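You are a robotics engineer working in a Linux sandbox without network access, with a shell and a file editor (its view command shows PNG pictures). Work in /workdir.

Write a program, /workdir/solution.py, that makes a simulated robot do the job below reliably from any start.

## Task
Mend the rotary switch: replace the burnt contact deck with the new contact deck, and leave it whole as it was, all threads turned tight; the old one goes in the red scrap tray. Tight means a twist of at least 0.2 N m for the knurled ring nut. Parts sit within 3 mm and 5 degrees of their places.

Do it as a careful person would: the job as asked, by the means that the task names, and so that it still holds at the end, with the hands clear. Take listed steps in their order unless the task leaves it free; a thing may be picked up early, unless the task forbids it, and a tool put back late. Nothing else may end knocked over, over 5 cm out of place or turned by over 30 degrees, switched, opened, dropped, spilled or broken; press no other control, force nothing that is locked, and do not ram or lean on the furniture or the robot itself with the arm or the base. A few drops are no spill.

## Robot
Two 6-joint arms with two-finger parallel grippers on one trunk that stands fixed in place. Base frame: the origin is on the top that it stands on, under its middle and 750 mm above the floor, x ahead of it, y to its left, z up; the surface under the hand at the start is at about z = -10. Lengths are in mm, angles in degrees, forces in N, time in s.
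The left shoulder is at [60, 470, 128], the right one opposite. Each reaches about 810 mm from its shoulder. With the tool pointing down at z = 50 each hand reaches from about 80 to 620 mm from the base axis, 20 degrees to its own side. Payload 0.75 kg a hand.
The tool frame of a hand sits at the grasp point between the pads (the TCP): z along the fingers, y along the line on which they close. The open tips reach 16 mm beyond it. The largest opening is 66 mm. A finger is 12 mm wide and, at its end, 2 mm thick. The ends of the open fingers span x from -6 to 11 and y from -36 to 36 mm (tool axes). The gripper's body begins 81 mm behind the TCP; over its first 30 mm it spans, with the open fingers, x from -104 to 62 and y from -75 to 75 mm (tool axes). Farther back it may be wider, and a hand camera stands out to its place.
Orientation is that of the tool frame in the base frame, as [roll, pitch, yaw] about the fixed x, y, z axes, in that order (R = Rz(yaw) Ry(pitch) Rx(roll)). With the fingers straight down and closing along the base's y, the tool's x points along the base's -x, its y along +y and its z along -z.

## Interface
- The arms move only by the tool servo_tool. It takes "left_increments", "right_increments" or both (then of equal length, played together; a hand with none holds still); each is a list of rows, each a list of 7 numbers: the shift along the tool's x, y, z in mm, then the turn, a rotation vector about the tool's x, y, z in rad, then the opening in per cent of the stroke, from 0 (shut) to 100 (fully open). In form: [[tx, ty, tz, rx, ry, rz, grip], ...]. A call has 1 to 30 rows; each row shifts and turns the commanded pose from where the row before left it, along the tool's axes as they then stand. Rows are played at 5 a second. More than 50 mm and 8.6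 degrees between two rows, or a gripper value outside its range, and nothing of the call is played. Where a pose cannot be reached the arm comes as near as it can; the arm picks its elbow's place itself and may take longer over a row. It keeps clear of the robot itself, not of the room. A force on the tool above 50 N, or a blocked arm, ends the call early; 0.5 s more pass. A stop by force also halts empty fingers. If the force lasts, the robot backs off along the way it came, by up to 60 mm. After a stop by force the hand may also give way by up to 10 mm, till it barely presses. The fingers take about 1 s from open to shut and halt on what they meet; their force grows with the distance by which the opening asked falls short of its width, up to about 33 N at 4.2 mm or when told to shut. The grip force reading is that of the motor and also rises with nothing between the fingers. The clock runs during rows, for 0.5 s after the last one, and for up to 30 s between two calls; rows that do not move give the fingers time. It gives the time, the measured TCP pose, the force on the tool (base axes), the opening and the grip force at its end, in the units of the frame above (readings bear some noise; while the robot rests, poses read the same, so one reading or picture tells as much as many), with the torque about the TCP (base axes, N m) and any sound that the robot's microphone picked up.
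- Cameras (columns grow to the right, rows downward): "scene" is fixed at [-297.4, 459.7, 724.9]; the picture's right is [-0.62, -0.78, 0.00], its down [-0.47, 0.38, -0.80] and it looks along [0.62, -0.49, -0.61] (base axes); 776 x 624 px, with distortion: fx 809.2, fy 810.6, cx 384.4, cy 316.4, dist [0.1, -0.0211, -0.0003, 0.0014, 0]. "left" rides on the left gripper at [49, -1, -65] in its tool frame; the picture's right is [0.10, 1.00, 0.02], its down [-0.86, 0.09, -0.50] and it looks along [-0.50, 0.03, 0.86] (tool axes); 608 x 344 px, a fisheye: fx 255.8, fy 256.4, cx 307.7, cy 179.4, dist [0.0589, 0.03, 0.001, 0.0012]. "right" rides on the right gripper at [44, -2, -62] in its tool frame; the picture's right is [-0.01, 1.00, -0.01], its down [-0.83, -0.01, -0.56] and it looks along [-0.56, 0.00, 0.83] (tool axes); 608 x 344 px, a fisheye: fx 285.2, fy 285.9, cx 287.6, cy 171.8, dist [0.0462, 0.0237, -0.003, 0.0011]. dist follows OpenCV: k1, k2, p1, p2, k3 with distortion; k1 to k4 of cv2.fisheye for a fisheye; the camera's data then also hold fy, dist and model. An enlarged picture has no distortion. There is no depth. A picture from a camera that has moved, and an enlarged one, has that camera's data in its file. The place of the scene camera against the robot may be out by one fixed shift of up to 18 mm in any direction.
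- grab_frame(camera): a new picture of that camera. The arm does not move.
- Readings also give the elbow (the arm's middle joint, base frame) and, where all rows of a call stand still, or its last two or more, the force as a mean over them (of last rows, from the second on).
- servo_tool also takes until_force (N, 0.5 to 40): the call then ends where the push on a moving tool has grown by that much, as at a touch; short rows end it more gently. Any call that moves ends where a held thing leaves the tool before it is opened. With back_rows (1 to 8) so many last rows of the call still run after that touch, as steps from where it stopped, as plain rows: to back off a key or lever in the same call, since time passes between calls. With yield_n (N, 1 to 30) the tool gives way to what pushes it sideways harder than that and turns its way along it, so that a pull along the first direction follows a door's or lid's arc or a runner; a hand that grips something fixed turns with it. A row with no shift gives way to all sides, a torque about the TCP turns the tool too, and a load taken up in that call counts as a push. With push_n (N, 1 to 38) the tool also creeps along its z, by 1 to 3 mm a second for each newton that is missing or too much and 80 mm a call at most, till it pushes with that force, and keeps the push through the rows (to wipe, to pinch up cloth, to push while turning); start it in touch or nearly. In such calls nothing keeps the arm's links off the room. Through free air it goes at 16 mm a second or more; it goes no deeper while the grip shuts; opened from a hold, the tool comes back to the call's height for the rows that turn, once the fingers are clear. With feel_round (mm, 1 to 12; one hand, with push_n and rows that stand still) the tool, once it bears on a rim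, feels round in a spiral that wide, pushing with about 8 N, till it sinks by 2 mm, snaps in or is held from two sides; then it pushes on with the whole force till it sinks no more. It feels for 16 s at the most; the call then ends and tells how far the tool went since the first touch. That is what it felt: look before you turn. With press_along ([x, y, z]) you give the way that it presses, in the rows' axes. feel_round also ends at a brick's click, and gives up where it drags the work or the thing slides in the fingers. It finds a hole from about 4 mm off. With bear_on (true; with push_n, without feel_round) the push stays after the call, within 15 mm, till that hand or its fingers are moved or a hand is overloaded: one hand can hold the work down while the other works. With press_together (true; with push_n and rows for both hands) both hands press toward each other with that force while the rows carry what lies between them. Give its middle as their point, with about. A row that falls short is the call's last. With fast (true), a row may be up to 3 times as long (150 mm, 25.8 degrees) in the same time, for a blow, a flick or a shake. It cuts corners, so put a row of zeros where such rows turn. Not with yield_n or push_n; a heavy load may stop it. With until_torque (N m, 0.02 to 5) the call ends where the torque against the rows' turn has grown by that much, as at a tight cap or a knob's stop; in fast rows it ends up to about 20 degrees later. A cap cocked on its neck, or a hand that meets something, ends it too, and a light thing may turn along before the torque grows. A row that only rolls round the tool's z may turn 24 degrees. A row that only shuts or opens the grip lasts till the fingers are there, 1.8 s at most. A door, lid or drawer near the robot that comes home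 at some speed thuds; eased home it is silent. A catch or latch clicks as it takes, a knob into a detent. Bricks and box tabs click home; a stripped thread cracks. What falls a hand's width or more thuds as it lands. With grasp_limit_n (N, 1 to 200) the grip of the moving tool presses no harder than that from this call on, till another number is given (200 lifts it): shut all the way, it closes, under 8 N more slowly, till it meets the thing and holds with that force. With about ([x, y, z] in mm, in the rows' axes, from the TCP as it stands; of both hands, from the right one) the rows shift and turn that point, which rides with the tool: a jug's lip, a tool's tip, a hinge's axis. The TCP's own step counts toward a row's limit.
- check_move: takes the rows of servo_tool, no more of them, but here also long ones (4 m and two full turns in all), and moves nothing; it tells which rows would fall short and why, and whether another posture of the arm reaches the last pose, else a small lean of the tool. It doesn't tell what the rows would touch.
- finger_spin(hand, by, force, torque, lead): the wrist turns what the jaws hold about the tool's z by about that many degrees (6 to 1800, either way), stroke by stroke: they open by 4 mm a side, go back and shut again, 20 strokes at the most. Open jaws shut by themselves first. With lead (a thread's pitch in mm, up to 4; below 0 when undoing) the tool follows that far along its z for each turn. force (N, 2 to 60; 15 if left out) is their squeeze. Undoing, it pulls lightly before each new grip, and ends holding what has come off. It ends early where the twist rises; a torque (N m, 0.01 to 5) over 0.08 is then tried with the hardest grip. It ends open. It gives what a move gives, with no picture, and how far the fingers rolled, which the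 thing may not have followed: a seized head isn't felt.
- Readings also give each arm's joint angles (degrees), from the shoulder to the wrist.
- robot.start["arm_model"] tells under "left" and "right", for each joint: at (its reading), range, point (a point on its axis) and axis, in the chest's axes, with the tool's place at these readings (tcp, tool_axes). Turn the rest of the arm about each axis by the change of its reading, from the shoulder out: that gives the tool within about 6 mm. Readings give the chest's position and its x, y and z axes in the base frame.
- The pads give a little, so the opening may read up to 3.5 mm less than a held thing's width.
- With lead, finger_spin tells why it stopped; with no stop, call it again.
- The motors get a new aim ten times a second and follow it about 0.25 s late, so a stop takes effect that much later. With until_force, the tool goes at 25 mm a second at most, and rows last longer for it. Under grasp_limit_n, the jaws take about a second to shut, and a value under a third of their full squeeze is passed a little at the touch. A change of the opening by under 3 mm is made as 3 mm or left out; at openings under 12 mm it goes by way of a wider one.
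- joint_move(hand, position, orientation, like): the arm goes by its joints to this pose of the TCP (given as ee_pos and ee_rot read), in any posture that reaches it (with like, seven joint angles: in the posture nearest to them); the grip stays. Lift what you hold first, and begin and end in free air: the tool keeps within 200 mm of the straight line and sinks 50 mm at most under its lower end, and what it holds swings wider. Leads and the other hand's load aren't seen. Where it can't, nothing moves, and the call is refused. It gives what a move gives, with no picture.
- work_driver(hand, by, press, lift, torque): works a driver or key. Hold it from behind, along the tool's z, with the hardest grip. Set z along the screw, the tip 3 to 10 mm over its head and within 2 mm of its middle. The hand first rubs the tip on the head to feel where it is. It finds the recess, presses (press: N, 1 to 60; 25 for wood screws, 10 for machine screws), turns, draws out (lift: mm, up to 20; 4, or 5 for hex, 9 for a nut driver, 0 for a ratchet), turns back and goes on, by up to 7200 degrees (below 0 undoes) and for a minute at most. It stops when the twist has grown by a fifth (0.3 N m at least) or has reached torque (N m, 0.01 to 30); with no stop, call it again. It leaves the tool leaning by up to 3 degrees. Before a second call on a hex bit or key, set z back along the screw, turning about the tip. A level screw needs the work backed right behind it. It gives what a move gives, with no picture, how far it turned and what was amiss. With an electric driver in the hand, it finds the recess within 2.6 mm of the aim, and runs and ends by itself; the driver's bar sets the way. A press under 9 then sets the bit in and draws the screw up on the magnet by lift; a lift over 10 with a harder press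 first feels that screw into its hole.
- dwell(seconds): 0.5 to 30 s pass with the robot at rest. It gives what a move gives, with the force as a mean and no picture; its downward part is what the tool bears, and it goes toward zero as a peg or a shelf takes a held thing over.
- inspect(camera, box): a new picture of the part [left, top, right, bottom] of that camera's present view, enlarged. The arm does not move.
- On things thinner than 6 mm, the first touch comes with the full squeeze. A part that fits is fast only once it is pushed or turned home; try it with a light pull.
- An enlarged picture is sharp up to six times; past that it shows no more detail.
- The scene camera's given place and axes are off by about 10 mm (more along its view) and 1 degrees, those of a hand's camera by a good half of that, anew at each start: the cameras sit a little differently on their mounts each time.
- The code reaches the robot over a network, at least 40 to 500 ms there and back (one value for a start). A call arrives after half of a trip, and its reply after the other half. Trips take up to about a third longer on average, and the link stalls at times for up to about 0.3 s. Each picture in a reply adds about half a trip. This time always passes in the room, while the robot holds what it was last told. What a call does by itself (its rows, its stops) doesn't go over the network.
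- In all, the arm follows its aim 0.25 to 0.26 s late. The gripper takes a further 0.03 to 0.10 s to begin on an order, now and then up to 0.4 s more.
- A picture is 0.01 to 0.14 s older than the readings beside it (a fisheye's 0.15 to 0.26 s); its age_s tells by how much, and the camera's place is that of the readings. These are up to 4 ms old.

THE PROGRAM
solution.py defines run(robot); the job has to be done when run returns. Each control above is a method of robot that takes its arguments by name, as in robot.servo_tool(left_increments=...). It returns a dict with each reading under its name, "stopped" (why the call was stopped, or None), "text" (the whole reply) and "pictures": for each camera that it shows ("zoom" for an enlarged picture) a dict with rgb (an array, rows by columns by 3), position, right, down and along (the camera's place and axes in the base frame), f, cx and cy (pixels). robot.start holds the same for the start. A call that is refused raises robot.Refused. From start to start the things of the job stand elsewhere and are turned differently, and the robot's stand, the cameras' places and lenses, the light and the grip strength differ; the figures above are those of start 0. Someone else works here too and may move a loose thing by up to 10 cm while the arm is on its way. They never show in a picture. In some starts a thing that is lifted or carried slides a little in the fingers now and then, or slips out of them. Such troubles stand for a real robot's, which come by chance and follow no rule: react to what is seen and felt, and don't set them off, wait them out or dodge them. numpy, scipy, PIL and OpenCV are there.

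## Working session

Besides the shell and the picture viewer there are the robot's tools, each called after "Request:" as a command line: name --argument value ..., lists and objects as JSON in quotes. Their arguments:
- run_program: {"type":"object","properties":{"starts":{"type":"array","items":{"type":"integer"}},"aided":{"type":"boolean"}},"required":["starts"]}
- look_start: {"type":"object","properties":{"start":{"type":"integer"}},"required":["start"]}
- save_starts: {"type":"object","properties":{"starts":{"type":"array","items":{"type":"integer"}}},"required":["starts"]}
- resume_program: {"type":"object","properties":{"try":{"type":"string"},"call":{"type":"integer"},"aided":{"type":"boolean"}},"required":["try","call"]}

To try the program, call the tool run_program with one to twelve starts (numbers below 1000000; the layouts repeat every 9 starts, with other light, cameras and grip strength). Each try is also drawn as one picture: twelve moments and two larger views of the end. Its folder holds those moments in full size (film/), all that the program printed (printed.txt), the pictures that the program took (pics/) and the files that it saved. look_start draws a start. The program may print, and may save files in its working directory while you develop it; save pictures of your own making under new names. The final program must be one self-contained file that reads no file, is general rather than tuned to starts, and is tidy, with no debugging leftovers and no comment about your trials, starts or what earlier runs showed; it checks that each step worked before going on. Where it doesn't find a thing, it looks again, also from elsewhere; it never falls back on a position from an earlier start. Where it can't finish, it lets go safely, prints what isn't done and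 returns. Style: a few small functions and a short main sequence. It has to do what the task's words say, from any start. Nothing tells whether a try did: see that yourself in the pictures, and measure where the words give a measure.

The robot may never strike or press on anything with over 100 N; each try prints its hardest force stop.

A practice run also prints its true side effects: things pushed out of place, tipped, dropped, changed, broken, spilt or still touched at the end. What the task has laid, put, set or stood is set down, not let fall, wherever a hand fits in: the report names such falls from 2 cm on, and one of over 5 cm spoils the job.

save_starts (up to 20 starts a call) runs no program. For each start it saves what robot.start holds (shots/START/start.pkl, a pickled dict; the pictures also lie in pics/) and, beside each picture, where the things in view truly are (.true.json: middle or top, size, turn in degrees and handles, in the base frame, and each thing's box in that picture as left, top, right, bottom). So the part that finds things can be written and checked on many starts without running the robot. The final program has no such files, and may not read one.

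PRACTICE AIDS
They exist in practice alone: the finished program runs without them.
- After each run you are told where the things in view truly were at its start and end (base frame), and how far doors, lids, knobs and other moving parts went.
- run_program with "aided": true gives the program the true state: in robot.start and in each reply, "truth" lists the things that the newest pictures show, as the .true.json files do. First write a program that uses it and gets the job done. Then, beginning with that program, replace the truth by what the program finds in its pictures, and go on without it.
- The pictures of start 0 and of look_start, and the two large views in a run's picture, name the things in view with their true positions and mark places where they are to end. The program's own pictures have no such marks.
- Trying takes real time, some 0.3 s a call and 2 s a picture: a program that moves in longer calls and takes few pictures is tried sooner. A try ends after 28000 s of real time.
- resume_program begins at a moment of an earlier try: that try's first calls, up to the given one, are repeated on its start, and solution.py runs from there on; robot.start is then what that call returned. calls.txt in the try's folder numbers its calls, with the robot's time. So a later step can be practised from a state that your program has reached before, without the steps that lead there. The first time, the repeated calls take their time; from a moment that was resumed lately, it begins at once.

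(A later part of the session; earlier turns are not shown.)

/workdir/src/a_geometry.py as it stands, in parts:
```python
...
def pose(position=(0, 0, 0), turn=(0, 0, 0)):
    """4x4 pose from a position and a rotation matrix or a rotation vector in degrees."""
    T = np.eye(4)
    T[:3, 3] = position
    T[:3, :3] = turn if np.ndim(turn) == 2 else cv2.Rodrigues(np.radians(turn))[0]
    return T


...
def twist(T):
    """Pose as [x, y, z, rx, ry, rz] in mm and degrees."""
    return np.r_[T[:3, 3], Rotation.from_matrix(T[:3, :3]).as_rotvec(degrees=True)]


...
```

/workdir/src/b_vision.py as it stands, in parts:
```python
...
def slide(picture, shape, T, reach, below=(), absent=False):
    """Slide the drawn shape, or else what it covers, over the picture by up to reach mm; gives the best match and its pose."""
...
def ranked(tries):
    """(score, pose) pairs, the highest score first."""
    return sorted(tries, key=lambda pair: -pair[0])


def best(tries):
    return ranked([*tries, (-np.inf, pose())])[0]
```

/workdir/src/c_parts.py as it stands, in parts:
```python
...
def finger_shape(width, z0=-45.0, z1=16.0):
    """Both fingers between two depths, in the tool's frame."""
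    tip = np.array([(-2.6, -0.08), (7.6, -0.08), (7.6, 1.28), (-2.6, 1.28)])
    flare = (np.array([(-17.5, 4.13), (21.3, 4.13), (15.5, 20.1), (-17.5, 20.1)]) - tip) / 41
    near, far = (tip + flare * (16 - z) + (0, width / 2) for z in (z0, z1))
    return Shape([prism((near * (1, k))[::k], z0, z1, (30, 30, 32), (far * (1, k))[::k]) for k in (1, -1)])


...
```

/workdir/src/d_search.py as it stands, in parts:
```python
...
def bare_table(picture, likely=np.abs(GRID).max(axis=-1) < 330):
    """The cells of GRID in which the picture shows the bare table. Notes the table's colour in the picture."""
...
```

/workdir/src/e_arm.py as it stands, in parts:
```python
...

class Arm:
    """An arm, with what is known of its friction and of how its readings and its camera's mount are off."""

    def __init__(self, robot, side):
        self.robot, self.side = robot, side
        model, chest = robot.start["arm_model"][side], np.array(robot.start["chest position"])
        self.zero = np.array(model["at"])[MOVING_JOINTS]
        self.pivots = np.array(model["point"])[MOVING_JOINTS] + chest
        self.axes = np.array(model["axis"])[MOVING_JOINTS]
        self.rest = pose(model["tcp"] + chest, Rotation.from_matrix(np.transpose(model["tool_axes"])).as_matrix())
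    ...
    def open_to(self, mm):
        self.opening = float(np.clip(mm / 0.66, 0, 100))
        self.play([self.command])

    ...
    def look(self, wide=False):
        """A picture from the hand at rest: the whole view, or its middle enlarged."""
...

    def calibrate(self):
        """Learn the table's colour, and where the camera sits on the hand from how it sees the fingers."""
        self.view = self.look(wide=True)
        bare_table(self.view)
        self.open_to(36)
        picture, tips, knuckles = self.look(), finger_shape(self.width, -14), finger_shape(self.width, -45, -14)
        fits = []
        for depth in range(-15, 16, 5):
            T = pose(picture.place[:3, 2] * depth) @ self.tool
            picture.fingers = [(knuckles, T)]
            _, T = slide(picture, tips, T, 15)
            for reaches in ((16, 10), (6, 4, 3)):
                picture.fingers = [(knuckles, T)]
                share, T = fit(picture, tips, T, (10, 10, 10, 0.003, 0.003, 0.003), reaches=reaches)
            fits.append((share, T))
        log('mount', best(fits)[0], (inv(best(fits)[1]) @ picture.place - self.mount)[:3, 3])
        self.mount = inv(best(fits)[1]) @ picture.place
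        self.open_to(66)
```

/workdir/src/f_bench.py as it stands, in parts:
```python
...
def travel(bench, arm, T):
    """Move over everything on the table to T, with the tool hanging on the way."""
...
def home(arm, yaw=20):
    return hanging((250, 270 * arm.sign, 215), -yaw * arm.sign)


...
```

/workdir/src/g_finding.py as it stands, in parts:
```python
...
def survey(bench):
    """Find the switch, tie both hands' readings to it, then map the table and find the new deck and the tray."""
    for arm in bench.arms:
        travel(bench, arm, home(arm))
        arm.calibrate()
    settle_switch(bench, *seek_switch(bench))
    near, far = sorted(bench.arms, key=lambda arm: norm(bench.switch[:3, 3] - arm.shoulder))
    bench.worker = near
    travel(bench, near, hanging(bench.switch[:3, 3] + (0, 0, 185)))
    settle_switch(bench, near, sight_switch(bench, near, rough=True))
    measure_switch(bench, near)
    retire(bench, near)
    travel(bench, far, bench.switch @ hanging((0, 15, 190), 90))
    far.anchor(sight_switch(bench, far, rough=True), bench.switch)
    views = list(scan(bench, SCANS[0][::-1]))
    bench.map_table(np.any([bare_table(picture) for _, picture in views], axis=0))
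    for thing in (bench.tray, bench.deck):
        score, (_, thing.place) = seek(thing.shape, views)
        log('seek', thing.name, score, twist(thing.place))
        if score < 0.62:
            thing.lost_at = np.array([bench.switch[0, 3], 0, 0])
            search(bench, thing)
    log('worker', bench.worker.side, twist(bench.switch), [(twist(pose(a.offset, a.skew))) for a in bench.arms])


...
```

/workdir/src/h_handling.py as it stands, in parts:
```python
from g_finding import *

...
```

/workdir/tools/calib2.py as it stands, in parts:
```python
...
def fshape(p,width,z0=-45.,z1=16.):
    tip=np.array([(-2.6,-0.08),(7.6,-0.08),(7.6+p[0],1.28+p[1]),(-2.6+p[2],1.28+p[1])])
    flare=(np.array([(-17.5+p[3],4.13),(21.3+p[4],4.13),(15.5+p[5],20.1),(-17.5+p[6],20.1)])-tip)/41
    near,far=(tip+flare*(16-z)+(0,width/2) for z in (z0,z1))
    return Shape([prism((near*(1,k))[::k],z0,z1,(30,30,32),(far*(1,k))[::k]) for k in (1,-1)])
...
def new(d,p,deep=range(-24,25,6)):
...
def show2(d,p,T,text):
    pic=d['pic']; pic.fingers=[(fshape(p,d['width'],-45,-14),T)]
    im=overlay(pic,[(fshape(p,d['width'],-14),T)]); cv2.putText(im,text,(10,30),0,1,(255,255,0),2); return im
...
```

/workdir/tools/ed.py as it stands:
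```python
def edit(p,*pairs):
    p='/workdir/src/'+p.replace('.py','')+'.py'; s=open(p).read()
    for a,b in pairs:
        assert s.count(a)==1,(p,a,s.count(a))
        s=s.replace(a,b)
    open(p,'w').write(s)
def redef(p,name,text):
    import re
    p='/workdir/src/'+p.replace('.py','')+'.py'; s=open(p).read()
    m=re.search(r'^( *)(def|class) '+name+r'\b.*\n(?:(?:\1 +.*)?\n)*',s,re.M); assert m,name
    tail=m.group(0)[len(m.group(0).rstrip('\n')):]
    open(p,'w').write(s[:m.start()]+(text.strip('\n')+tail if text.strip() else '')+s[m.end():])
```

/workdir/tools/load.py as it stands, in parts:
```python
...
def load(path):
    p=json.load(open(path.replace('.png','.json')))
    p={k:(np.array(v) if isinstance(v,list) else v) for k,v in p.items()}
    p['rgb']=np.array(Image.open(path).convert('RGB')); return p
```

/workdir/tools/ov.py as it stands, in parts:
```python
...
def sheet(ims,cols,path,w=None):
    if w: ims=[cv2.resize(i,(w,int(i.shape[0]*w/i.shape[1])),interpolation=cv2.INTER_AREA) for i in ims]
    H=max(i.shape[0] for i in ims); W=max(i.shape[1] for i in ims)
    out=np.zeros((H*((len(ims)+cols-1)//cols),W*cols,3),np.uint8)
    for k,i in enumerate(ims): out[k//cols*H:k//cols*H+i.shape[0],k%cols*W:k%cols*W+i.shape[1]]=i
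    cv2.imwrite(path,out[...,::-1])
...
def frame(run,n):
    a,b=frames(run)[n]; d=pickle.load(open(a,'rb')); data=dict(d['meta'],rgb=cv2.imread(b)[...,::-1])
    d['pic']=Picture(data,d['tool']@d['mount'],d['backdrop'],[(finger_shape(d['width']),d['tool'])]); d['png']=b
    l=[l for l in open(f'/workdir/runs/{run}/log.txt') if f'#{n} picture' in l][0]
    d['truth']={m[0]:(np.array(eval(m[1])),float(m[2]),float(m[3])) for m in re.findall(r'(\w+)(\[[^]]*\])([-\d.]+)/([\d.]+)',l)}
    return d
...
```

View /tmp/a.png

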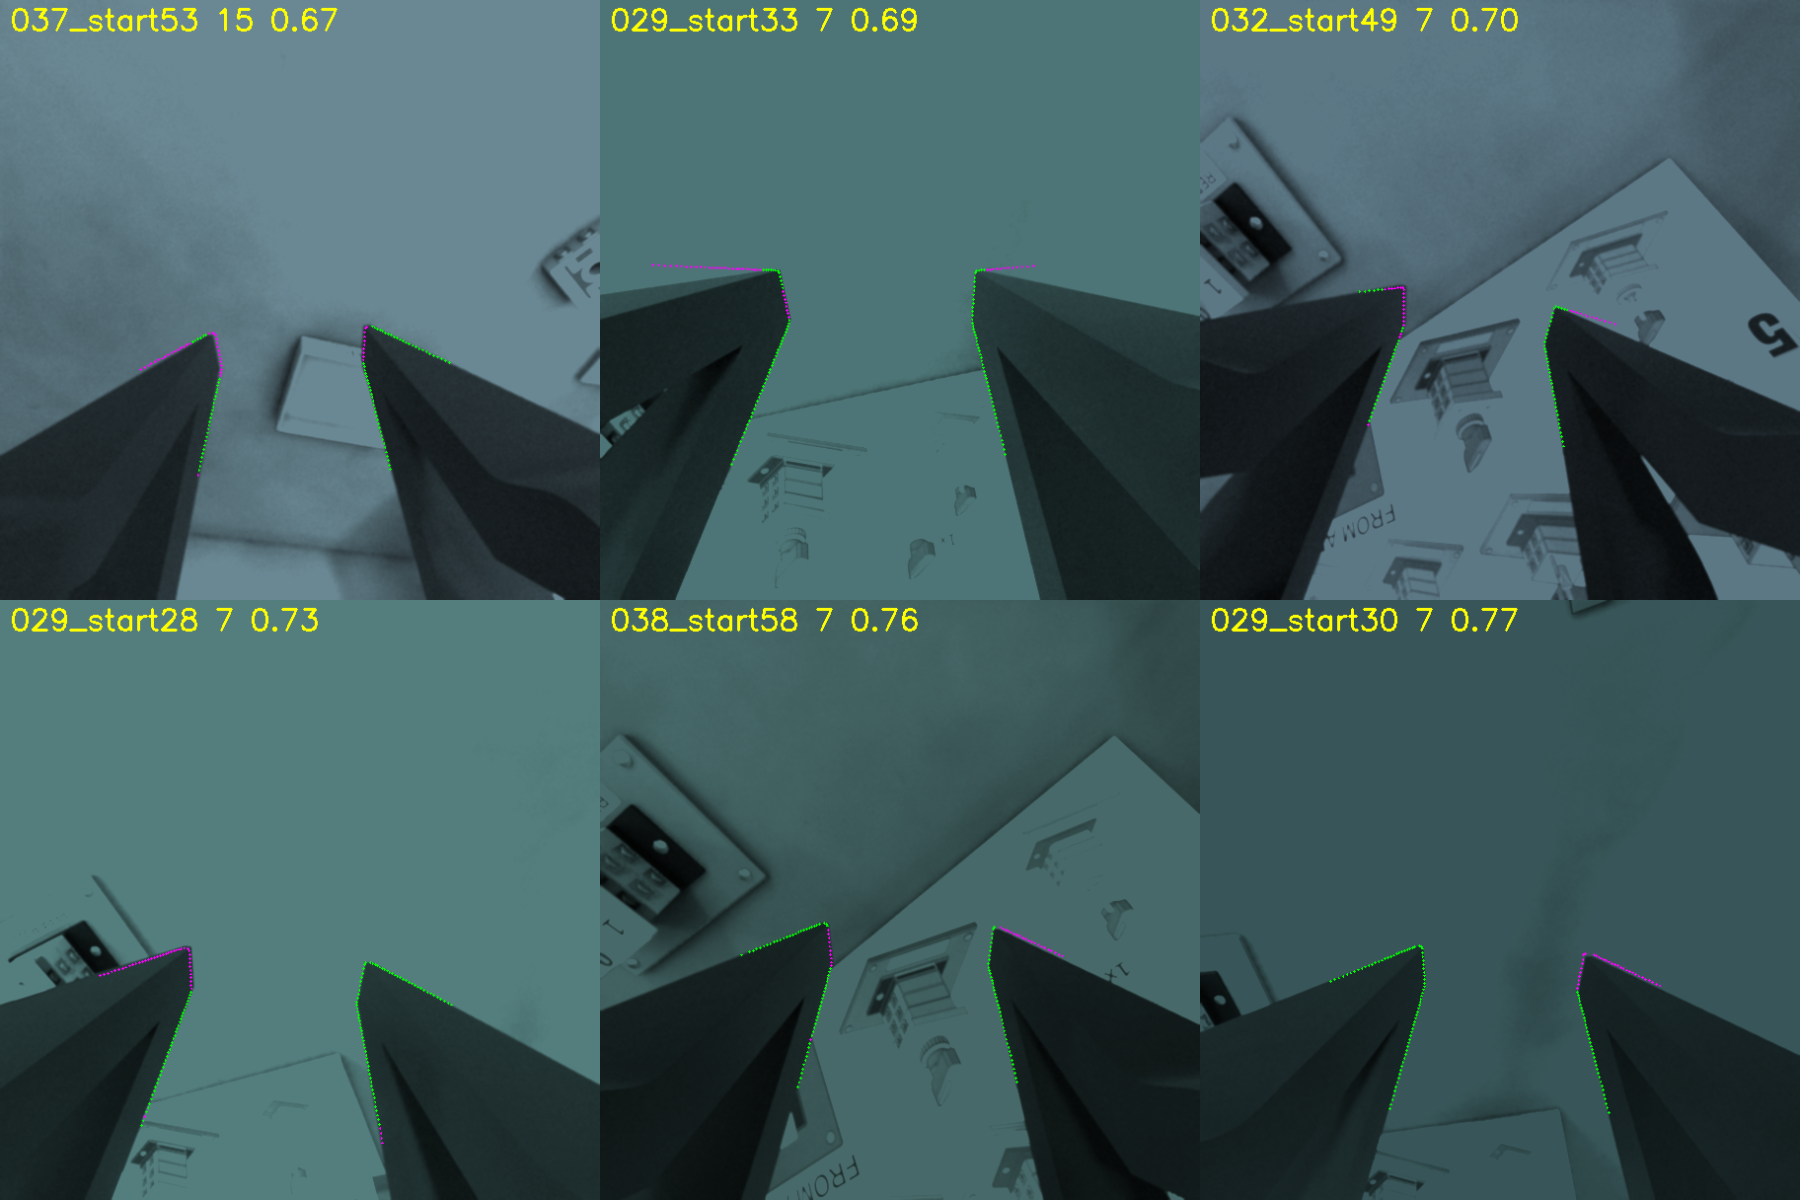

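```bash
cd /workdir/tools && cat > calib3.py <<'EOF'
from calib2 import *
C=pickle.load(open('/tmp/cal.pkl','rb'))
def prep2(d,clip):
    pic=d['pic']; lvl=pic.backdrop.max()
    pic.soft=np.minimum(pic.soft.max(axis=-1,keepdims=True)/lvl,clip).astype(np.float32)*pic.backdrop.astype(np.float32)
for clip in (1,1.5,9):
  D=[]
  for run,n,T in C:
    d=frame(run,n); prep2(d,clip); D.append((d,T))
  for p6 in (0,3,5,7) if clip==1.5 else (5,):
    p=np.zeros(7); p[6]=p6; S=[];N=[];E=[]
    for d,T in D:
        f=new(d,p); S.append(f[0][0]); N.append(sum(norm((t-T)[:3,3])<1.5 for _,t in f)); E.append((inv(f[0][1])@d['pic'].place-inv(T)@d['pic'].place)[:3,3])
    print(clip,p6,np.mean(S).round(3),np.sort(S)[:6],np.sort(N)[:8],np.mean(E,0),np.abs(E).max(0))
EOF
time python calib3.py
```

```text
1 5 0.933 [0.67 0.69 0.7  0.73 0.77 0.77] [4 4 5 5 5 5 6 6] [ 0. -0. -0.] [0.05 0.02 0.34]
1.5 0 0.939 [0.66 0.73 0.74 0.75 0.76 0.78] [3 5 5 5 5 5 5 5] [ 0.1   0.01 -0.32] [0.37 0.1  1.47]
1.5 3 0.94 [0.71 0.74 0.74 0.75 0.76 0.78] [3 5 5 5 5 5 5 5] [ 0.14  0.   -0.4 ] [2.81 0.47 5.74]
1.5 5 0.939 [0.66 0.73 0.74 0.75 0.77 0.78] [3 5 5 5 5 5 5 5] [ 0.1   0.01 -0.32] [0.37 0.1  1.34]
1.5 7 0.939 [0.66 0.73 0.74 0.75 0.77 0.78] [3 5 5 5 5 5 5 5] [ 0.1   0.01 -0.32] [0.37 0.1  1.29]
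9 5 0.94 [0.66 0.74 0.75 0.75 0.76 0.76] [0 3 3 5 5 5 5 5] [ 0.12  0.01 -0.36] [0.64 0.15 1.47]
real	1m15.962s
user	1m15.710s
sys	0m0.412s
```

```bash
cd /workdir/tools && cat > calib4.py <<'EOF'
from calib2 import *
C=pickle.load(open('/tmp/cal.pkl','rb'))
def prep2(d,clip):
    pic=d['pic']; lvl=pic.backdrop.max()
    pic.soft=np.minimum(pic.soft.max(axis=-1,keepdims=True)/lvl,clip).astype(np.float32)*pic.backdrop.astype(np.float32)
D=[]
for run,n,T in C:
    d=frame(run,n); prep2(d,1.5); D.append((d,T,run,n))
p=np.zeros(7); W=[]
for d,T,run,n in D:
    f=new(d,p); good=max([s for s,t in f if norm((t-T)[:3,3])<2]+[0])
    for s,t in f:
        if norm((t-T)[:3,3])>=2: W.append((s-good,s,run,n,d,t,norm((t-T)[:3,3]))); break
W.sort(key=lambda w:-w[0])
for w in W[:8]: print(w[:4],w[6])
sheet([show2(w[4],p,w[5],f'{w[2]} {w[1]:.2f}') for w in W[:3]],3,'/tmp/a.png',600)
for p4,p5 in ((-1,0),(-2,0),(-4,0),(-2,.5),(-2,-.5)):
    p=np.zeros(7); p[4]=p4; p[5]=p5; S=[]
    for d,T,_,_ in D:
        d['pic'].fingers=[(fshape(p,d['width'],-45,-14),T)]
        S.append(fit(d['pic'],fshape(p,d['width'],-14),T,(10,10,10,.003,.003,.003),reaches=(6,4,3))[0])
    print(p4,p5,np.mean(S).round(3),np.sort(S)[:6])
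EOF
time python calib4.py
```

```text
(np.float64(-0.012737293325168375), np.float64(0.7478260869565218), '029_start30', 7) 4.6166122751102705
(np.float64(-0.13026315789473686), np.float64(0.6), '029_start33', 7) 16.9760801904318
(np.float64(-0.14209790209790207), np.float64(0.76), '038_start56', 7) 2.1271415052188773
(np.float64(-0.15907163235407507), np.float64(0.5050505050505051), '037_start53', 15) 13.352509418330072
(np.float64(-0.1875458771715195), np.float64(0.6557377049180327), '038_start58', 7) 13.574250302887382
(np.float64(-0.18840370156159625), np.float64(0.5879120879120879), '032_start45', 7) 8.571364258079283
(np.float64(-0.2105197557023557), np.float64(0.647887323943662), '029_start31', 7) 9.859749924423411
(np.float64(-0.2523809523809524), np.float64(0.6142857142857143), '028_start102', 7) 13.312436467369983
-1 0 0.942 [0.66 0.7  0.72 0.75 0.77 0.78]
-2 0 0.942 [0.64 0.69 0.71 0.72 0.76 0.78]
-4 0 0.937 [0.64 0.69 0.71 0.71 0.72 0.74]
-2 0.5 0.925 [0.62 0.68 0.72 0.75 0.79 0.8 ]
-2 -0.5 0.93 [0.6  0.69 0.72 0.72 0.74 0.75]
real	0m18.383s
user	0m18.217s
sys	0m0.226s
```

View /tmp/a.png

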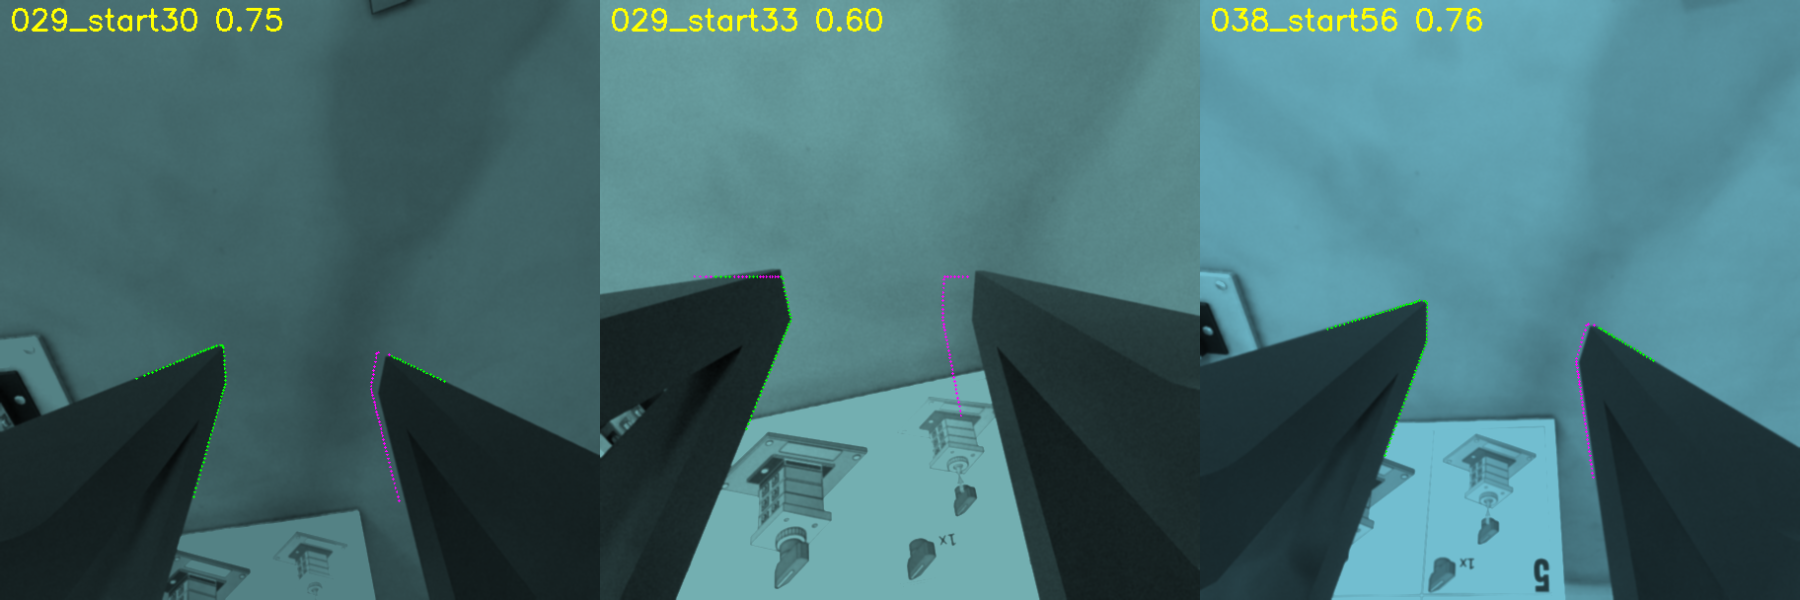

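```bash
cd /workdir/tools && cat > calib5.py <<'EOF'
from calib2 import *
C=pickle.load(open('/tmp/cal.pkl','rb'))
def prep2(d,clip):
    pic=d['pic']; lvl=pic.backdrop.max()
    pic.soft=np.minimum(pic.soft.max(axis=-1,keepdims=True)/lvl,clip).astype(np.float32)*pic.backdrop.astype(np.float32)
def new(d,p,doubt,deep=range(-24,25,6)):
    picture=d['pic']; tips,knuckles=fshape(p,d['width'],-14),fshape(p,d['width'],-45,-14)
    fits=[]
    for depth in deep:
        T=pose(picture.place[:3,2]*depth)@d['tool']
        picture.fingers=[(knuckles,T)]
        _,T=slide(picture,tips,T,20)
        for reaches,turn in (((16,10),(.003,)*3),((6,4,3),doubt)):
            picture.fingers=[(knuckles,T)]
            share,T=fit(picture,tips,T,(10,10,10,*turn),reaches=reaches)
        fits.append((share,T))
    return ranked(fits)
D=[]
for run,n,T in C:
    d=frame(run,n); prep2(d,1.5); D.append((d,T,run,n))
p=np.zeros(7); p[4]=-1.3
for doubt in ((.003,.003,.5),(.3,.003,.5),(.003,.003,.15)):
  W=[];S=[];R=[];E=[]
  for d,T,run,n in D:
    f=new(d,p,doubt); good=max([s for s,t in f if norm((t-T)[:3,3])<2]+[0]); S.append(good); R.append(twist(inv(T)@f[0][1]))
    for s,t in f:
        if norm((t-T)[:3,3])>=2: W.append(s-good); break
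  print(doubt,np.mean(S).round(3),np.sort(S)[:6],np.sort(W)[::-1][:5],np.mean(R,0),np.std(R,0),np.abs(R).max(0))
EOF
time python calib5.py
```

```text
(0.003, 0.003, 0.5) 0.98 [0.78 0.86 0.87 0.93 0.93 0.94] [-0.21 -0.28 -0.28 -0.31 -0.32] [-0.11 -0.01  0.29 -0.   -0.    0.01] [0.1  0.1  0.31 0.   0.   0.37] [0.42 0.27 1.29 0.   0.   1.02]
(0.3, 0.003, 0.5) 0.981 [0.79 0.87 0.92 0.93 0.93 0.94] [-0.21 -0.28 -0.28 -0.29 -0.3 ] [-0.11 -0.01  0.3   0.   -0.    0.01] [0.1  0.08 0.31 0.13 0.   0.31] [0.42 0.22 1.33 0.33 0.   0.83]
(0.003, 0.003, 0.15) 0.951 [0.65 0.72 0.72 0.76 0.79 0.79] [-0.01 -0.15 -0.17 -0.22 -0.25] [-0.1  -0.01  0.33  0.   -0.    0.  ] [0.09 0.04 0.33 0.   0.   0.05] [0.38 0.11 1.35 0.   0.   0.12]
real	0m42.046s
user	0m41.599s
sys	0m0.273s
```

```bash
cd /workdir && python - <<'EOF'
import sys; sys.path.insert(0,'tools')
from ed import *
redef('e_arm','calibrate','''
    def calibrate(self):
        """Learn the table's colour, and the camera's mount from how it sees the fingers; tells whether they showed clearly."""
        self.view = self.look(wide=True)
        bare_table(self.view)
        self.open_to(36)
        picture = self.look()
        picture.soft = np.minimum(picture.soft.max(axis=-1, keepdims=True) / picture.backdrop.max(), 1.5) * picture.backdrop
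        guesses = [pose(picture.place[:3, 2] * depth) @ self.tool for depth in range(-24, 25, 6)]
        share, T = best(fit_fingers(picture, self.width, T) for T in guesses)
        log('mount', share, twist(inv(self.mount) @ inv(T) @ picture.place))
        self.mount = inv(T) @ picture.place
        self.open_to(66)
        return share > 0.72
''')
edit('e_arm',('''class Arm:
''','''def fit_fingers(picture, width, T):
    """Refine the tool's pose T on the outline of its fingertips; gives the share of it found, and the pose."""
    tips, knuckles = finger_shape(width, -14), finger_shape(width, -45, -14)
    picture.fingers = [(knuckles, T)]
    share, T = slide(picture, tips, T, 20)
    for reaches, roll in (((16, 10), 0.003), ((6, 4, 3), 0.5)):
        picture.fingers = [(knuckles, T)]
        share, T = fit(picture, tips, T, (10, 10, 10, 0.003, 0.003, roll), reaches=reaches)
    return share, T


class Arm:
'''))
edit('c_parts',('(21.3, 4.13)','(20, 4.13)'))
edit('g_finding',('''        travel(bench, arm, home(arm))
        arm.calibrate()
''','''        for yaw in (20, 60, -15):
            travel(bench, arm, home(arm, yaw))
            if arm.calibrate():
                break
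'''))
EOF
cat tools/sum.sh; for d in runs/029* runs/03[0-278]*; do echo -n "$d: "; grep -a 'pushed' $d/log.txt | tr '\n' ' '; grep -a 'spindle knob' $d/log.txt | tail -1; done; ls runs/038_start52 | grep -v pkl
```

```text
#!/bin/bash
# setbacks and retries of a run number
for d in $(ls -dv /workdir/runs/$1_start*); do echo "== $(basename $d) $(grep '^worker' $d/log.txt | cut -d' ' -f2) $(grep '^measure' $d/log.txt | cut -d' ' -f2) $(grep '^  tight' $d/log.txt) tries $(grep -c '^  try' $d/log.txt)"; awk '/^STEP/{s=$0} /^      #/{n=$1} /^(SETBACK|LOST)/{print n, substr(s,6), "|", substr($0,1,110)}' $d/log.txt; done
runs/029_start27:   pushed [ 0.51  1.35 84.56  0.78 -1.37 -0.03] 84.87 [-2.2  4.  38.5]   spindle knob 0.91 [-0.   -0.27  0.37 -0.63  0.06  0.1 ]
runs/029_start28:   pushed [ 0.82 -0.25 80.74  0.84 -1.36 -0.33] 82.08 [-2.3  3.7 38.5]   spindle knob 0.87 [ 0.05 -0.56  0.41 -0.36 -0.09 -0.19]
runs/029_start29:   pushed [-0.83  1.08 84.65  0.64  2.63 -0.35] 83.66 [-2.  -2.3 37.5]   spindle knob 0.9 [-0.01 -0.2   0.22 -0.35 -0.15 -0.4 ]
runs/029_start30:   pushed [ 1.17  1.56 84.81  1.96 -2.71 -0.31] 83.45 [ 0.1 -1.6 37.8]   spindle knob 0.93 [ 0.05 -0.28  0.55 -0.34 -0.03  0.04]
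runs/029_start31:   pushed [ 0.61  1.02 87.09  0.33 -1.46 -0.53] 87.73 [-1.1  3.1 39.4]   spindle knob 0.87 [-0.02 -0.43  1.3  -0.26  0.09 -0.54]
runs/029_start32:   pushed [-0.43 -0.99 85.69  0.24 -0.85 -0.17] 85.6 [ 0.2  0.6 39. ]   spindle knob 0.85 [-0.09 -0.55 -0.03 -0.02 -0.09 -0.46]
runs/029_start33:   pushed [ 1.7   0.85 81.14  2.12 -2.8   0.46] 81.44 [ 1.4  0.3 38.6]   spindle knob 0.78 [ 0.   -0.26  0.64 -0.04 -0.03  0.2 ]
runs/029_start34:   pushed [ 0.61  0.12 82.86  2.87 -3.21 -0.59] 83.06 [ 0.2 -0.1 38.1]   spindle knob 0.88 [-0.16 -0.6   0.47 -0.58 -0.1  -0.57]
runs/029_start35:   pushed [ 1.24  0.8  81.68  0.83 -1.74 -0.14] 82.24 [-1.5  4.8 38. ]   spindle knob 0.89 [-0.03 -0.24  0.2  -0.6  -0.09 -0.6 ]
runs/029_start36:   pushed [-0.03 -0.71 85.44  0.14 -1.   -0.  ] 85.04 [-0.9  2.4 41.3]   spindle knob 0.89 [-0.09 -0.5   0.76 -0.51 -0.02  0.  ]
runs/029_start37:   pushed [ 0.41 -0.32 81.58  0.85 -1.73 -0.37] 81.86 [-2.5  1.8 38.9]   spindle knob 0.87 [-0.16 -0.47  0.41 -0.27 -0.15 -0.62]
runs/029_start38:   pushed [-0.68  0.34 84.44  0.51  2.88 -0.29] 83.85 [ 0.1  0.9 38.3]   spindle knob 0.87 [ 0.03 -0.33  0.65 -0.64 -0.09  0.1 ]
runs/030_start39: runs/030_start40: runs/030_start41:   pushed [-0.3  -1.13 86.03  0.77 -0.9  -0.71] 85.62 [-0.3  0.4 40.6]   spindle knob 0.86 [-0.24 -0.31  0.18 -0.29 -0.17 -0.74]
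runs/030_start42:   pushed [-0.41  2.63 80.46  2.63 -3.14 -0.65] 81.08 [ 0.2  0.3 38.9]   spindle knob 0.85 [-0.15  0.24  0.88 -0.16 -0.03 -0.84]
runs/031_start39:   pushed [ 0.91  1.38 84.16  1.49 -2.11  0.32] 83.24 [-0.9  0.2 37.9]   spindle knob 0.85 [-0.    0.46  0.84 -0.33 -0.01  0.11]
runs/031_start40:   pushed [ 0.85 -1.29 87.98  0.1  -0.78 -0.28] 87.65 [-1.1  4.9 39.2]   spindle knob 0.87 [-0.01 -0.65  1.   -0.5  -0.08 -0.49]
runs/031_start43:   pushed [ 0.8   0.07 82.09  2.01 -3.66 -0.18] 83.14 [ 0.8  0.2 36.8]   spindle knob 0.92 [-0.07 -0.45 -0.03 -0.24 -0.05 -0.1 ]
runs/031_start44:   pushed [ 0.68  0.7  83.03  0.42 -1.28  0.05] 82.02 [-1.   3.5 38.1]   spindle knob 0.89 [-0.01 -0.42  1.2  -0.37 -0.12 -0.02]
runs/032_start45: runs/032_start46: runs/032_start47: runs/032_start48: runs/032_start49:   spindle knob 0.15 [-0.23  0.16  6.31 -0.02 -0.13 91.66]
runs/032_start50:   pushed [ 0.12 -0.5  85.71  0.24 -0.43 -0.05] 85.37 [-0.8  3.  39.6]   spindle knob 0.92 [-0.01 -0.33  0.68 -0.42 -0.11  0.26]
runs/037_start51:   pushed [ 0.09  3.05 81.27  1.68 -2.51  0.14] 81.86 [ 0.6 -0.8 37.7]   spindle knob 0.83 [-0.05  1.    0.48 -0.48 -0.13 -0.13]
runs/037_start52:   pushed [ 1.17  2.5  82.86  2.34 -3.53  0.16] 82.89 [-2.   1.8 36.7]   pushed [ 1.25  2.38 82.15  2.09 -2.78 -0.03] 82.89 [-0.5  1.6 37.8]   spindle knob 0.73 [ 0.24  0.4   2.16 -0.27 -0.03  0.42]
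runs/037_start53:   pushed [ 0.68  3.59 81.98  0.91 -1.48  0.4 ] 81.96 [-2.5  4.9 40.2]   pushed [ 0.74  3.49 81.47  1.37 -2.97  0.19] 81.96 [-0.8  2.3 37.5]   pushed [ 0.62  3.77 81.07  1.   -1.57 -0.2 ] 81.96 [-2.7  3.6 39.7]   pushed [ 0.74  3.86 81.55  0.88 -1.59 -0.05] 81.96 [-1.1  3.6 38.9]   spindle knob 0.72 [ 0.29  0.66  2.85 -0.16 -0.03 -0.01]
runs/037_start54:   pushed [-0.84  1.28 85.24  0.37 -0.64 -0.33] 85.03 [-1.9  2.8 40.7]   spindle knob 0.81 [-0.06  0.76  0.15 -0.57 -0.08 -0.26]
runs/038_start52:   pushed [ 1.45  0.97 83.11  3.05 -4.34 -0.94] 83.32 [-0.4  0.4 37.8]   spindle knob 0.76 [ 0.34  0.56  2.04 -0.29 -0.09 -1.69]
runs/038_start53:   pushed [ 1.03  1.   81.6   0.46 -1.58 -0.11] 82.28 [-2.2  4.2 40.8]   spindle knob 0.89 [-0.05  0.72 -0.6  -1.   -0.04 -0.43]
runs/038_start55:   pushed [ 0.54 -0.28 82.13  0.42 -1.29 -0.32] 81.98 [-1.6  3.2 38.3]   spindle knob 0.92 [-0.1  -0.27  0.56 -0.28  0.06 -0.53]
runs/038_start56:   pushed [-0.18 -0.14 85.63  0.52  2.8  -0.11] 83.86 [-0.8 -2.3 39.7]   spindle knob 0.81 [ 0.1   0.01  0.6  -0.53 -0.04  0.36]
runs/038_start57:   pushed [ 0.84  1.42 83.18  2.71 -3.32 -0.15] 83.47 [ 1.1 -2.6 38.6]   spindle knob 0.89 [-0.02 -0.16  0.21 -0.36 -0.15 -0.47]
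runs/038_start58:   pushed [ 1.13 -0.   88.7   0.18 -1.25  0.04] 87.41 [-2.2  4.8 38.7]   spindle knob 0.81 [ 0.12  0.29  1.03 -0.38  0.03  0.24]
calls.txt
film
film.png
log.txt
pics
printed.txt
solution.py
state_0.bin
state_143.bin
state_254.bin
state_296.bin
state_352.bin
state_431.bin
state_501.bin
state_615.bin
state_695.bin
state_95.bin
trace.bin
```

```bash
cd /workdir && n=$(grep -an 'pushed' runs/038_start52/log.txt | tail -1 | cut -d: -f1); sed -n "$((n-62)),$((n+25))p" runs/038_start52/log.txt | grep -av 'creep\|glide' | cut -c1-260
```

```text
      #656 l t987.5 n1 [328.8, 22.0, 124.1] [-179.3, 1.2, 172.6] F [9.0, -15.4, 10.5] M [0.39, 0.28, 0.06] w 12.0
      #657 l t988.5 n1 [328.7, 22.1, 124.1] [-179.2, 1.3, 172.6] F [7.3, -13.5, 11.9] M [0.41, 0.36, 0.05] w 12.0
  down [ 1.45  1.1  92.79  0.56 -0.95 -0.36] 87.32 [  7.3 -13.5  11.9]
      #658 l t992.0 n14 [328.0, 23.2, 118.2] [-178.8, 1.4, 172.0] F [9.4, -15.0, 2.5] M [-0.29, -0.08, -0.03] w 12.0
      #659 l t993.0 n1 [328.1, 23.4, 117.5] [-178.8, 1.4, 172.0] F [7.9, -14.7, 3.1] M [0.27, 0.2, 0.03] w 12.0
      #660 l t993.9 n1 [328.0, 23.2, 116.0] [-178.8, 1.4, 172.0] F [7.4, -12.7, 3.6] M [0.24, 0.15, 0.0] w 12.0
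      #661 l t995.0 n1 [328.1, 23.1, 115.5] [-178.7, 1.5, 172.0] F [10.5, -16.7, 8.8] M [0.27, 0.22, 0.05] w 12.0
      #662 l t996.0 n1 [328.1, 23.1, 115.5] [-178.6, 1.5, 172.0] F [8.3, -15.2, 8.6] M [0.33, 0.26, 0.06] w 12.0
      #663 l t996.9 n1 [328.1, 23.2, 115.5] [-178.5, 1.7, 172.1] F [7.8, -14.6, 10.5] M [0.37, 0.29, 0.01] w 12.0
      #664 l t997.9 n1 [328.1, 23.2, 115.5] [-178.5, 1.7, 172.1] F [6.7, -11.7, 12.2] M [0.45, 0.27, 0.03] w 12.0
  down [ 0.86  0.55 84.2   0.95 -1.64 -0.88] 87.32 [  6.7 -11.7  12.2]
      #665 l t999.0 n2 [328.1, 23.2, 115.5] [-178.5, 1.7, 172.1] F [7.1, -14.9, 6.5] M [0.25, 0.23, 0.02] w 12.0
      #666 l t1000.0 n1 [328.1, 23.3, 115.5] [-178.3, 1.8, 172.1] F [9.6, -16.1, 8.9] M [0.36, 0.28, 0.03] w 12.0
      #667 l t1001.0 n1 [328.0, 23.3, 115.5] [-178.3, 1.8, 172.1] F [7.6, -14.8, 10.2] M [0.32, 0.27, 0.02] w 12.0
      #668 l t1002.0 n1 [328.0, 23.4, 115.5] [-178.0, 2.0, 172.1] F [8.3, -12.8, 12.4] M [0.35, 0.28, 0.03] w 12.0
      #669 l t1003.0 n1 [327.9, 23.5, 115.5] [-178.0, 2.1, 172.1] F [7.4, -12.8, 11.7] M [0.37, 0.3, 0.03] w 12.0
      #670 l t1003.9 n1 [327.9, 23.6, 115.5] [-177.8, 2.2, 172.1] F [6.6, -11.2, 14.0] M [0.4, 0.32, 0.03] w 12.0
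      #671 l t1004.9 n1 [327.9, 24.0, 115.2] [-177.6, 2.3, 172.1] F [6.9, -11.8, 15.4] M [0.35, 0.31, 0.01] w 12.0
      #672 l t1005.8 n1 [327.9, 24.1, 115.2] [-177.5, 2.4, 172.1] F [5.2, -9.7, 15.8] M [0.42, 0.34, 0.01] w 12.0
      #673 l t1006.8 n1 [327.8, 24.1, 115.2] [-177.4, 2.5, 172.1] F [4.3, -8.9, 18.2] M [0.49, 0.35, 0.03] w 12.0
      #674 l t1007.7 n1 [327.8, 24.2, 115.2] [-177.2, 2.7, 172.1] F [4.4, -7.4, 19.1] M [0.48, 0.38, 0.0] w 12.0
      #675 l t1008.6 n1 [327.8, 24.3, 115.1] [-177.1, 2.8, 172.1] F [3.2, -6.6, 20.8] M [0.5, 0.36, 0.03] w 12.0
      #676 l t1009.6 n1 [327.8, 24.4, 115.0] [-176.9, 2.9, 172.1] F [3.8, -7.5, 21.1] M [0.5, 0.34, -0.03] w 12.0
      #677 l t1010.5 n1 [327.8, 24.4, 115.0] [-176.9, 2.9, 172.1] F [-2.6, 4.0, 17.8] M [0.44, 0.24, 0.01] w 12.0
      #678 l t1011.5 n1 [327.8, 24.4, 115.0] [-176.9, 2.9, 172.1] F [0.3, -1.8, 21.4] M [0.7, 0.38, -0.02] w 12.0
      #679 l t1012.4 n1 [327.7, 24.4, 115.0] [-176.8, 3.0, 172.1] F [0.3, -1.6, 24.5] M [0.67, 0.42, 0.0] w 12.0
      #680 l t1013.4 n1 [327.7, 24.5, 114.9] [-176.7, 3.1, 172.1] F [0.0, -1.0, 26.6] M [0.74, 0.42, 0.0] w 12.0
      #681 l t1014.4 n1 [327.6, 24.2, 114.5] [-176.4, 3.3, 172.1] F [0.8, -2.5, 28.3] M [0.81, 0.58, 0.0] w 12.0
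      #682 l t1015.4 n1 [327.6, 24.3, 114.5] [-176.3, 3.4, 172.1] F [1.1, -2.6, 29.6] M [0.81, 0.66, 0.02] w 12.0
      #683 l t1016.3 n1 [327.5, 24.3, 114.5] [-176.2, 3.5, 172.1] F [0.6, -1.2, 31.9] M [0.87, 0.69, 0.03] w 12.0
      #684 l t1017.2 n1 [327.5, 24.3, 114.4] [-176.1, 3.6, 172.1] F [-0.5, -0.6, 34.4] M [0.87, 0.68, 0.05] w 12.0
      #685 l t1018.2 n1 [327.5, 24.3, 114.4] [-175.9, 3.7, 172.2] F [0.2, -0.5, 35.1] M [0.88, 0.76, 0.0] w 12.0
      #686 l t1019.1 n1 [327.5, 24.3, 114.3] [-175.8, 3.8, 172.2] F [-0.4, 0.4, 37.8] M [0.88, 0.75, 0.03] w 12.0
  pushed [ 1.45  0.97 83.11  3.05 -4.34 -0.94] 83.32 [-0.4  0.4 37.8]
      #687 l t1020.5 n3 [327.7, 24.4, 115.3] [-175.8, 3.8, 172.2] F [-5.2, 8.3, -5.4] M [-0.26, -0.11, 0.04] w 12.0
      #688 l t1022.1 n1 [328.2, 24.7, 115.4] [-175.9, 4.0, 172.2] F [-3.0, 6.5, -2.3] M [-0.29, -0.1, -0.06] w 26.0
      #689 l t1024.1 n6 [329.5, 23.8, 151.5] [-176.1, 4.2, 171.8] F [-1.1, 0.8, -7.0] M [-0.3, -0.08, 0.0] w 26.0
      #690 l t1025.3 n2 [328.4, 24.0, 139.9] [179.9, -0.3, 172.4] F [-11.3, 18.5, -6.3] M [-0.16, -0.13, -0.03] w 26.0
      #691 l t1026.9 n1 [328.6, 24.1, 139.7] [179.7, -1.1, 172.7] F [-12.8, 20.5, -5.8] M [-0.29, -0.09, -0.03] w 66.0
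      #693 picture deck[326.0, 18.0, 53.0]-99.0/0 plat[325.0, 18.0, 65.0]-100.0/0 nut[326.0, 17.0, 74.0]-101.0/0 knob[327.0, 17.0, 96.0]-102.0/0 burnt[357.0, -234.0, 8.0]154.0/0 tray[364.0, -237.0, 8.0]-105.0/0
  switch 0.66 [-0.11 -0.31  1.41  0.52  0.52  0.  ]
      #695 picture deck[326.0, 18.0, 53.0]-99.0/0 plat[325.0, 18.0, 65.0]-100.0/0 nut[326.0, 17.0, 74.0]-101.0/0 knob[327.0, 17.0, 96.0]-102.0/0 burnt[357.0, -234.0, 8.0]154.0/0 tray[364.0, -237.0, 8.0]-105.0/0
  spindle knob 0.76 [ 0.34  0.56  2.04 -0.29 -0.09 -1.69]
STEP stand_down
      #697 l t1033.1 n1 [328.6, 24.1, 139.7] [179.7, -1.1, 172.7] F [-12.0, 20.2, -6.4] M [-0.31, -0.09, 0.0] w 66.0
      #698 l t1034.3 n2 [329.0, 23.7, 150.0] [179.7, -1.0, 172.7] F [-13.1, 20.1, -7.0] M [-0.27, -0.12, -0.01] w 66.0
      #700 r t1037.2 n1 [246.2, -276.9, 213.0] [-177.9, 1.8, -161.5] F [-1.7, -0.2, -1.0] M [0.15, -0.17, -0.02] w 65.6
      #701 r t1038.2 n1 [246.2, -276.9, 213.0] [-177.9, 1.8, -161.5] F [-0.9, 0.2, -1.1] M [0.16, -0.09, -0.03] w 65.6
      #702 l t1040.2 n6 [326.8, 26.8, 224.6] [179.8, -0.1, 172.7] F [-13.4, 22.9, -11.5] M [-0.27, -0.06, -0.06] w 66.0
      #703 l t1043.1 n11 [241.8, 265.1, 213.4] [179.4, -0.6, 164.2] F [7.0, -10.2, 5.7] M [0.3, 0.11, 0.03] w 66.0
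      #704 l t1044.2 n2 [243.0, 266.4, 215.0] [179.5, -0.1, 162.6] F [0.0, -0.4, -5.5] M [0.05, 0.18, 0.02] w 66.0
```

```bash
cd /workdir && cat > tools/ends.py <<'EOF'
import sys,glob,re
for pat in sys.argv[1:]:
  for d in sorted(glob.glob(f'/workdir/runs/{pat}_start*')):
    L=[l for l in open(d+'/log.txt',errors='ignore') if ' picture' in l]; out=[]
    for nm,nm2 in (('burnt','deck'),('plat','plat'),('nut','nut'),('knob','knob')):
        a=[m for l in L for m in re.findall(nm+r'(\[[^]]*\])([-\d.]+)/([\d.]+)',l)]; b=[m for l in L for m in re.findall(nm2+r'(\[[^]]*\])([-\d.]+)/([\d.]+)',l)]
        if a and b:
            p,q=eval(a[0][0]),eval(b[-1][0]); out.append(f"{nm2} {[int(y-x) for x,y in zip(p,q)]} {(float(b[-1][1])-float(a[0][1])+180)%360-180:.0f}/{b[-1][2]}")
    sp=[l.strip()[13:] for l in open(d+'/log.txt',errors='ignore') if 'spindle knob' in l]
    print(d.split('/')[-1],' | '.join(out),sp[-1] if sp else '')
EOF
python tools/ends.py 029 031 037 038
```

```text
029_start27 deck [0, 1, 0] 1/0 | plat [0, 0, 0] 2/0 | nut [0, 0, -2] 77/0 | knob [0, 0, 0] 0/0 0.91 [-0.   -0.27  0.37 -0.63  0.06  0.1 ]
029_start28 deck [0, 0, 0] 0/0 | plat [0, 0, 0] 0/0 | nut [0, 0, -1] -32/0 | knob [0, 0, 0] 0/0 0.87 [ 0.05 -0.56  0.41 -0.36 -0.09 -0.19]
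029_start29 deck [0, 0, 0] 1/0 | plat [0, 0, 0] 2/0 | nut [0, 0, -1] -157/0 | knob [0, 0, 0] 0/0 0.9 [-0.01 -0.2   0.22 -0.35 -0.15 -0.4 ]
029_start30 deck [0, 0, 0] 0/0 | plat [0, 1, 0] 2/0 | nut [0, 0, 0] 74/0 | knob [0, 0, 0] 0/0 0.93 [ 0.05 -0.28  0.55 -0.34 -0.03  0.04]
029_start31 deck [-1, 0, 0] 0/0 | plat [0, 0, 0] 2/0 | nut [0, 0, -1] -29/0 | knob [0, 0, 0] -1/0 0.87 [-0.02 -0.43  1.3  -0.26  0.09 -0.54]
029_start32 deck [0, 0, 0] 0/0 | plat [0, 0, 0] 0/0 | nut [0, 0, -1] 91/0 | knob [0, 0, 0] 0/0 0.85 [-0.09 -0.55 -0.03 -0.02 -0.09 -0.46]
029_start33 deck [1, -1, 0] -1/0 | plat [1, 1, 0] 1/0 | nut [0, 0, 0] 179/0 | knob [0, 0, 0] 0/0 0.78 [ 0.   -0.26  0.64 -0.04 -0.03  0.2 ]
029_start34 deck [0, 0, 0] 0/0 | plat [0, 0, 0] 0/0 | nut [0, 0, -2] 136/0 | knob [0, 0, 0] 0/0 0.88 [-0.16 -0.6   0.47 -0.58 -0.1  -0.57]
029_start35 deck [0, 0, 0] 2/0 | plat [0, 1, 0] 2/0 | nut [0, 0, -2] 51/0 | knob [0, 0, 0] 0/0 0.89 [-0.03 -0.24  0.2  -0.6  -0.09 -0.6 ]
029_start36 deck [0, 0, 0] 0/0 | plat [1, 0, 0] 0/0 | nut [0, 0, -2] 58/0 | knob [0, 0, 0] 0/0 0.89 [-0.09 -0.5   0.76 -0.51 -0.02  0.  ]
029_start37 deck [0, -1, 0] 0/0 | plat [0, 0, 0] 0/0 | nut [0, 0, -1] -25/0 | knob [0, 0, 0] 0/0 0.87 [-0.16 -0.47  0.41 -0.27 -0.15 -0.62]
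029_start38 deck [0, 1, 0] 2/0 | plat [0, 0, 0] 2/0 | nut [0, 0, -1] -159/0 | knob [0, 0, 0] 0/0 0.87 [ 0.03 -0.33  0.65 -0.64 -0.09  0.1 ]
031_start39 deck [0, 0, 0] 2/0 | plat [0, 1, 0] 2/0 | nut [0, 0, 0] -17/0 | knob [0, 0, 0] 0/0 0.85 [-0.    0.46  0.84 -0.33 -0.01  0.11]
031_start40 deck [-1, 0, 0] -1/0 | plat [0, 1, 0] -1/0 | nut [0, 0, -1] -18/0 | knob [0, 0, 0] -1/0 0.87 [-0.01 -0.65  1.   -0.5  -0.08 -0.49]
031_start43 deck [0, 0, 0] 0/0 | plat [0, 0, 0] 0/0 | nut [0, 0, -2] 122/0 | knob [0, 0, 0] 0/0 0.92 [-0.07 -0.45 -0.03 -0.24 -0.05 -0.1 ]
031_start44 deck [0, -1, 0] 0/0 | plat [0, 1, 0] 2/0 | nut [0, 0, -2] 30/0 | knob [0, 0, 0] 0/0 0.89 [-0.01 -0.42  1.2  -0.37 -0.12 -0.02]
037_start51 deck [0, 0, 0] 0/0 | plat [1, 0, 0] -1/0 | nut [0, 0, 0] 160/0 | knob [0, 0, 0] 0/0 0.83 [-0.05  1.    0.48 -0.48 -0.13 -0.13]
037_start52 deck [0, 0, 0] 1/0 | plat [-1, 1, 0] 0/0 | nut [0, 0, -2] 58/0 | knob [0, 0, 0] 1/0 0.73 [ 0.24  0.4   2.16 -0.27 -0.03  0.42]
037_start53 deck [0, 0, 0] 0/0 | plat [-1, 0, 0] 0/0 | nut [0, 0, -2] 21/0 | knob [0, 0, 0] 0/0 0.72 [ 0.29  0.66  2.85 -0.16 -0.03 -0.01]
037_start54 deck [0, -1, 0] -2/0 | plat [0, -1, 0] -2/0 | nut [0, 0, -2] 38/0 | knob [0, 0, 0] 0/0 0.81 [-0.06  0.76  0.15 -0.57 -0.08 -0.26]
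038_start52 deck [0, 1, 0] 1/0 | plat [-1, 1, 0] 0/0 | nut [0, 0, -2] 91/0 | knob [0, 0, 2] -2/0 0.76 [ 0.34  0.56  2.04 -0.29 -0.09 -1.69]
038_start53 deck [-1, 1, 0] 1/0 | plat [-1, 0, 0] 0/0 | nut [0, 0, -2] 30/0 | knob [0, 0, 0] 0/0 0.89 [-0.05  0.72 -0.6  -1.   -0.04 -0.43]
038_start55 deck [-1, 0, 0] 0/0 | plat [0, 0, 0] 2/0 | nut [0, 0, -1] -70/0 | knob [0, 0, 0] 0/0 0.92 [-0.1  -0.27  0.56 -0.28  0.06 -0.53]
038_start56 deck [0, 0, 0] 0/0 | plat [0, 0, 0] 0/0 | nut [0, 0, -1] -156/0 | knob [0, 0, 0] 0/0 0.81 [ 0.1   0.01  0.6  -0.53 -0.04  0.36]
038_start57 deck [0, -1, 0] -1/0 | plat [0, 0, 0] 0/0 | nut [0, 0, 0] -11/0 | knob [0, 0, 0] 0/0 0.89 [-0.02 -0.16  0.21 -0.36 -0.15 -0.47]
038_start58 deck [0, 1, 0] 0/0 | plat [-1, 1, 0] 0/0 | nut [0, 0, -1] -20/0 | knob [0, 0, 0] 0/0 0.81 [ 0.12  0.29  1.03 -0.38  0.03  0.24]
```

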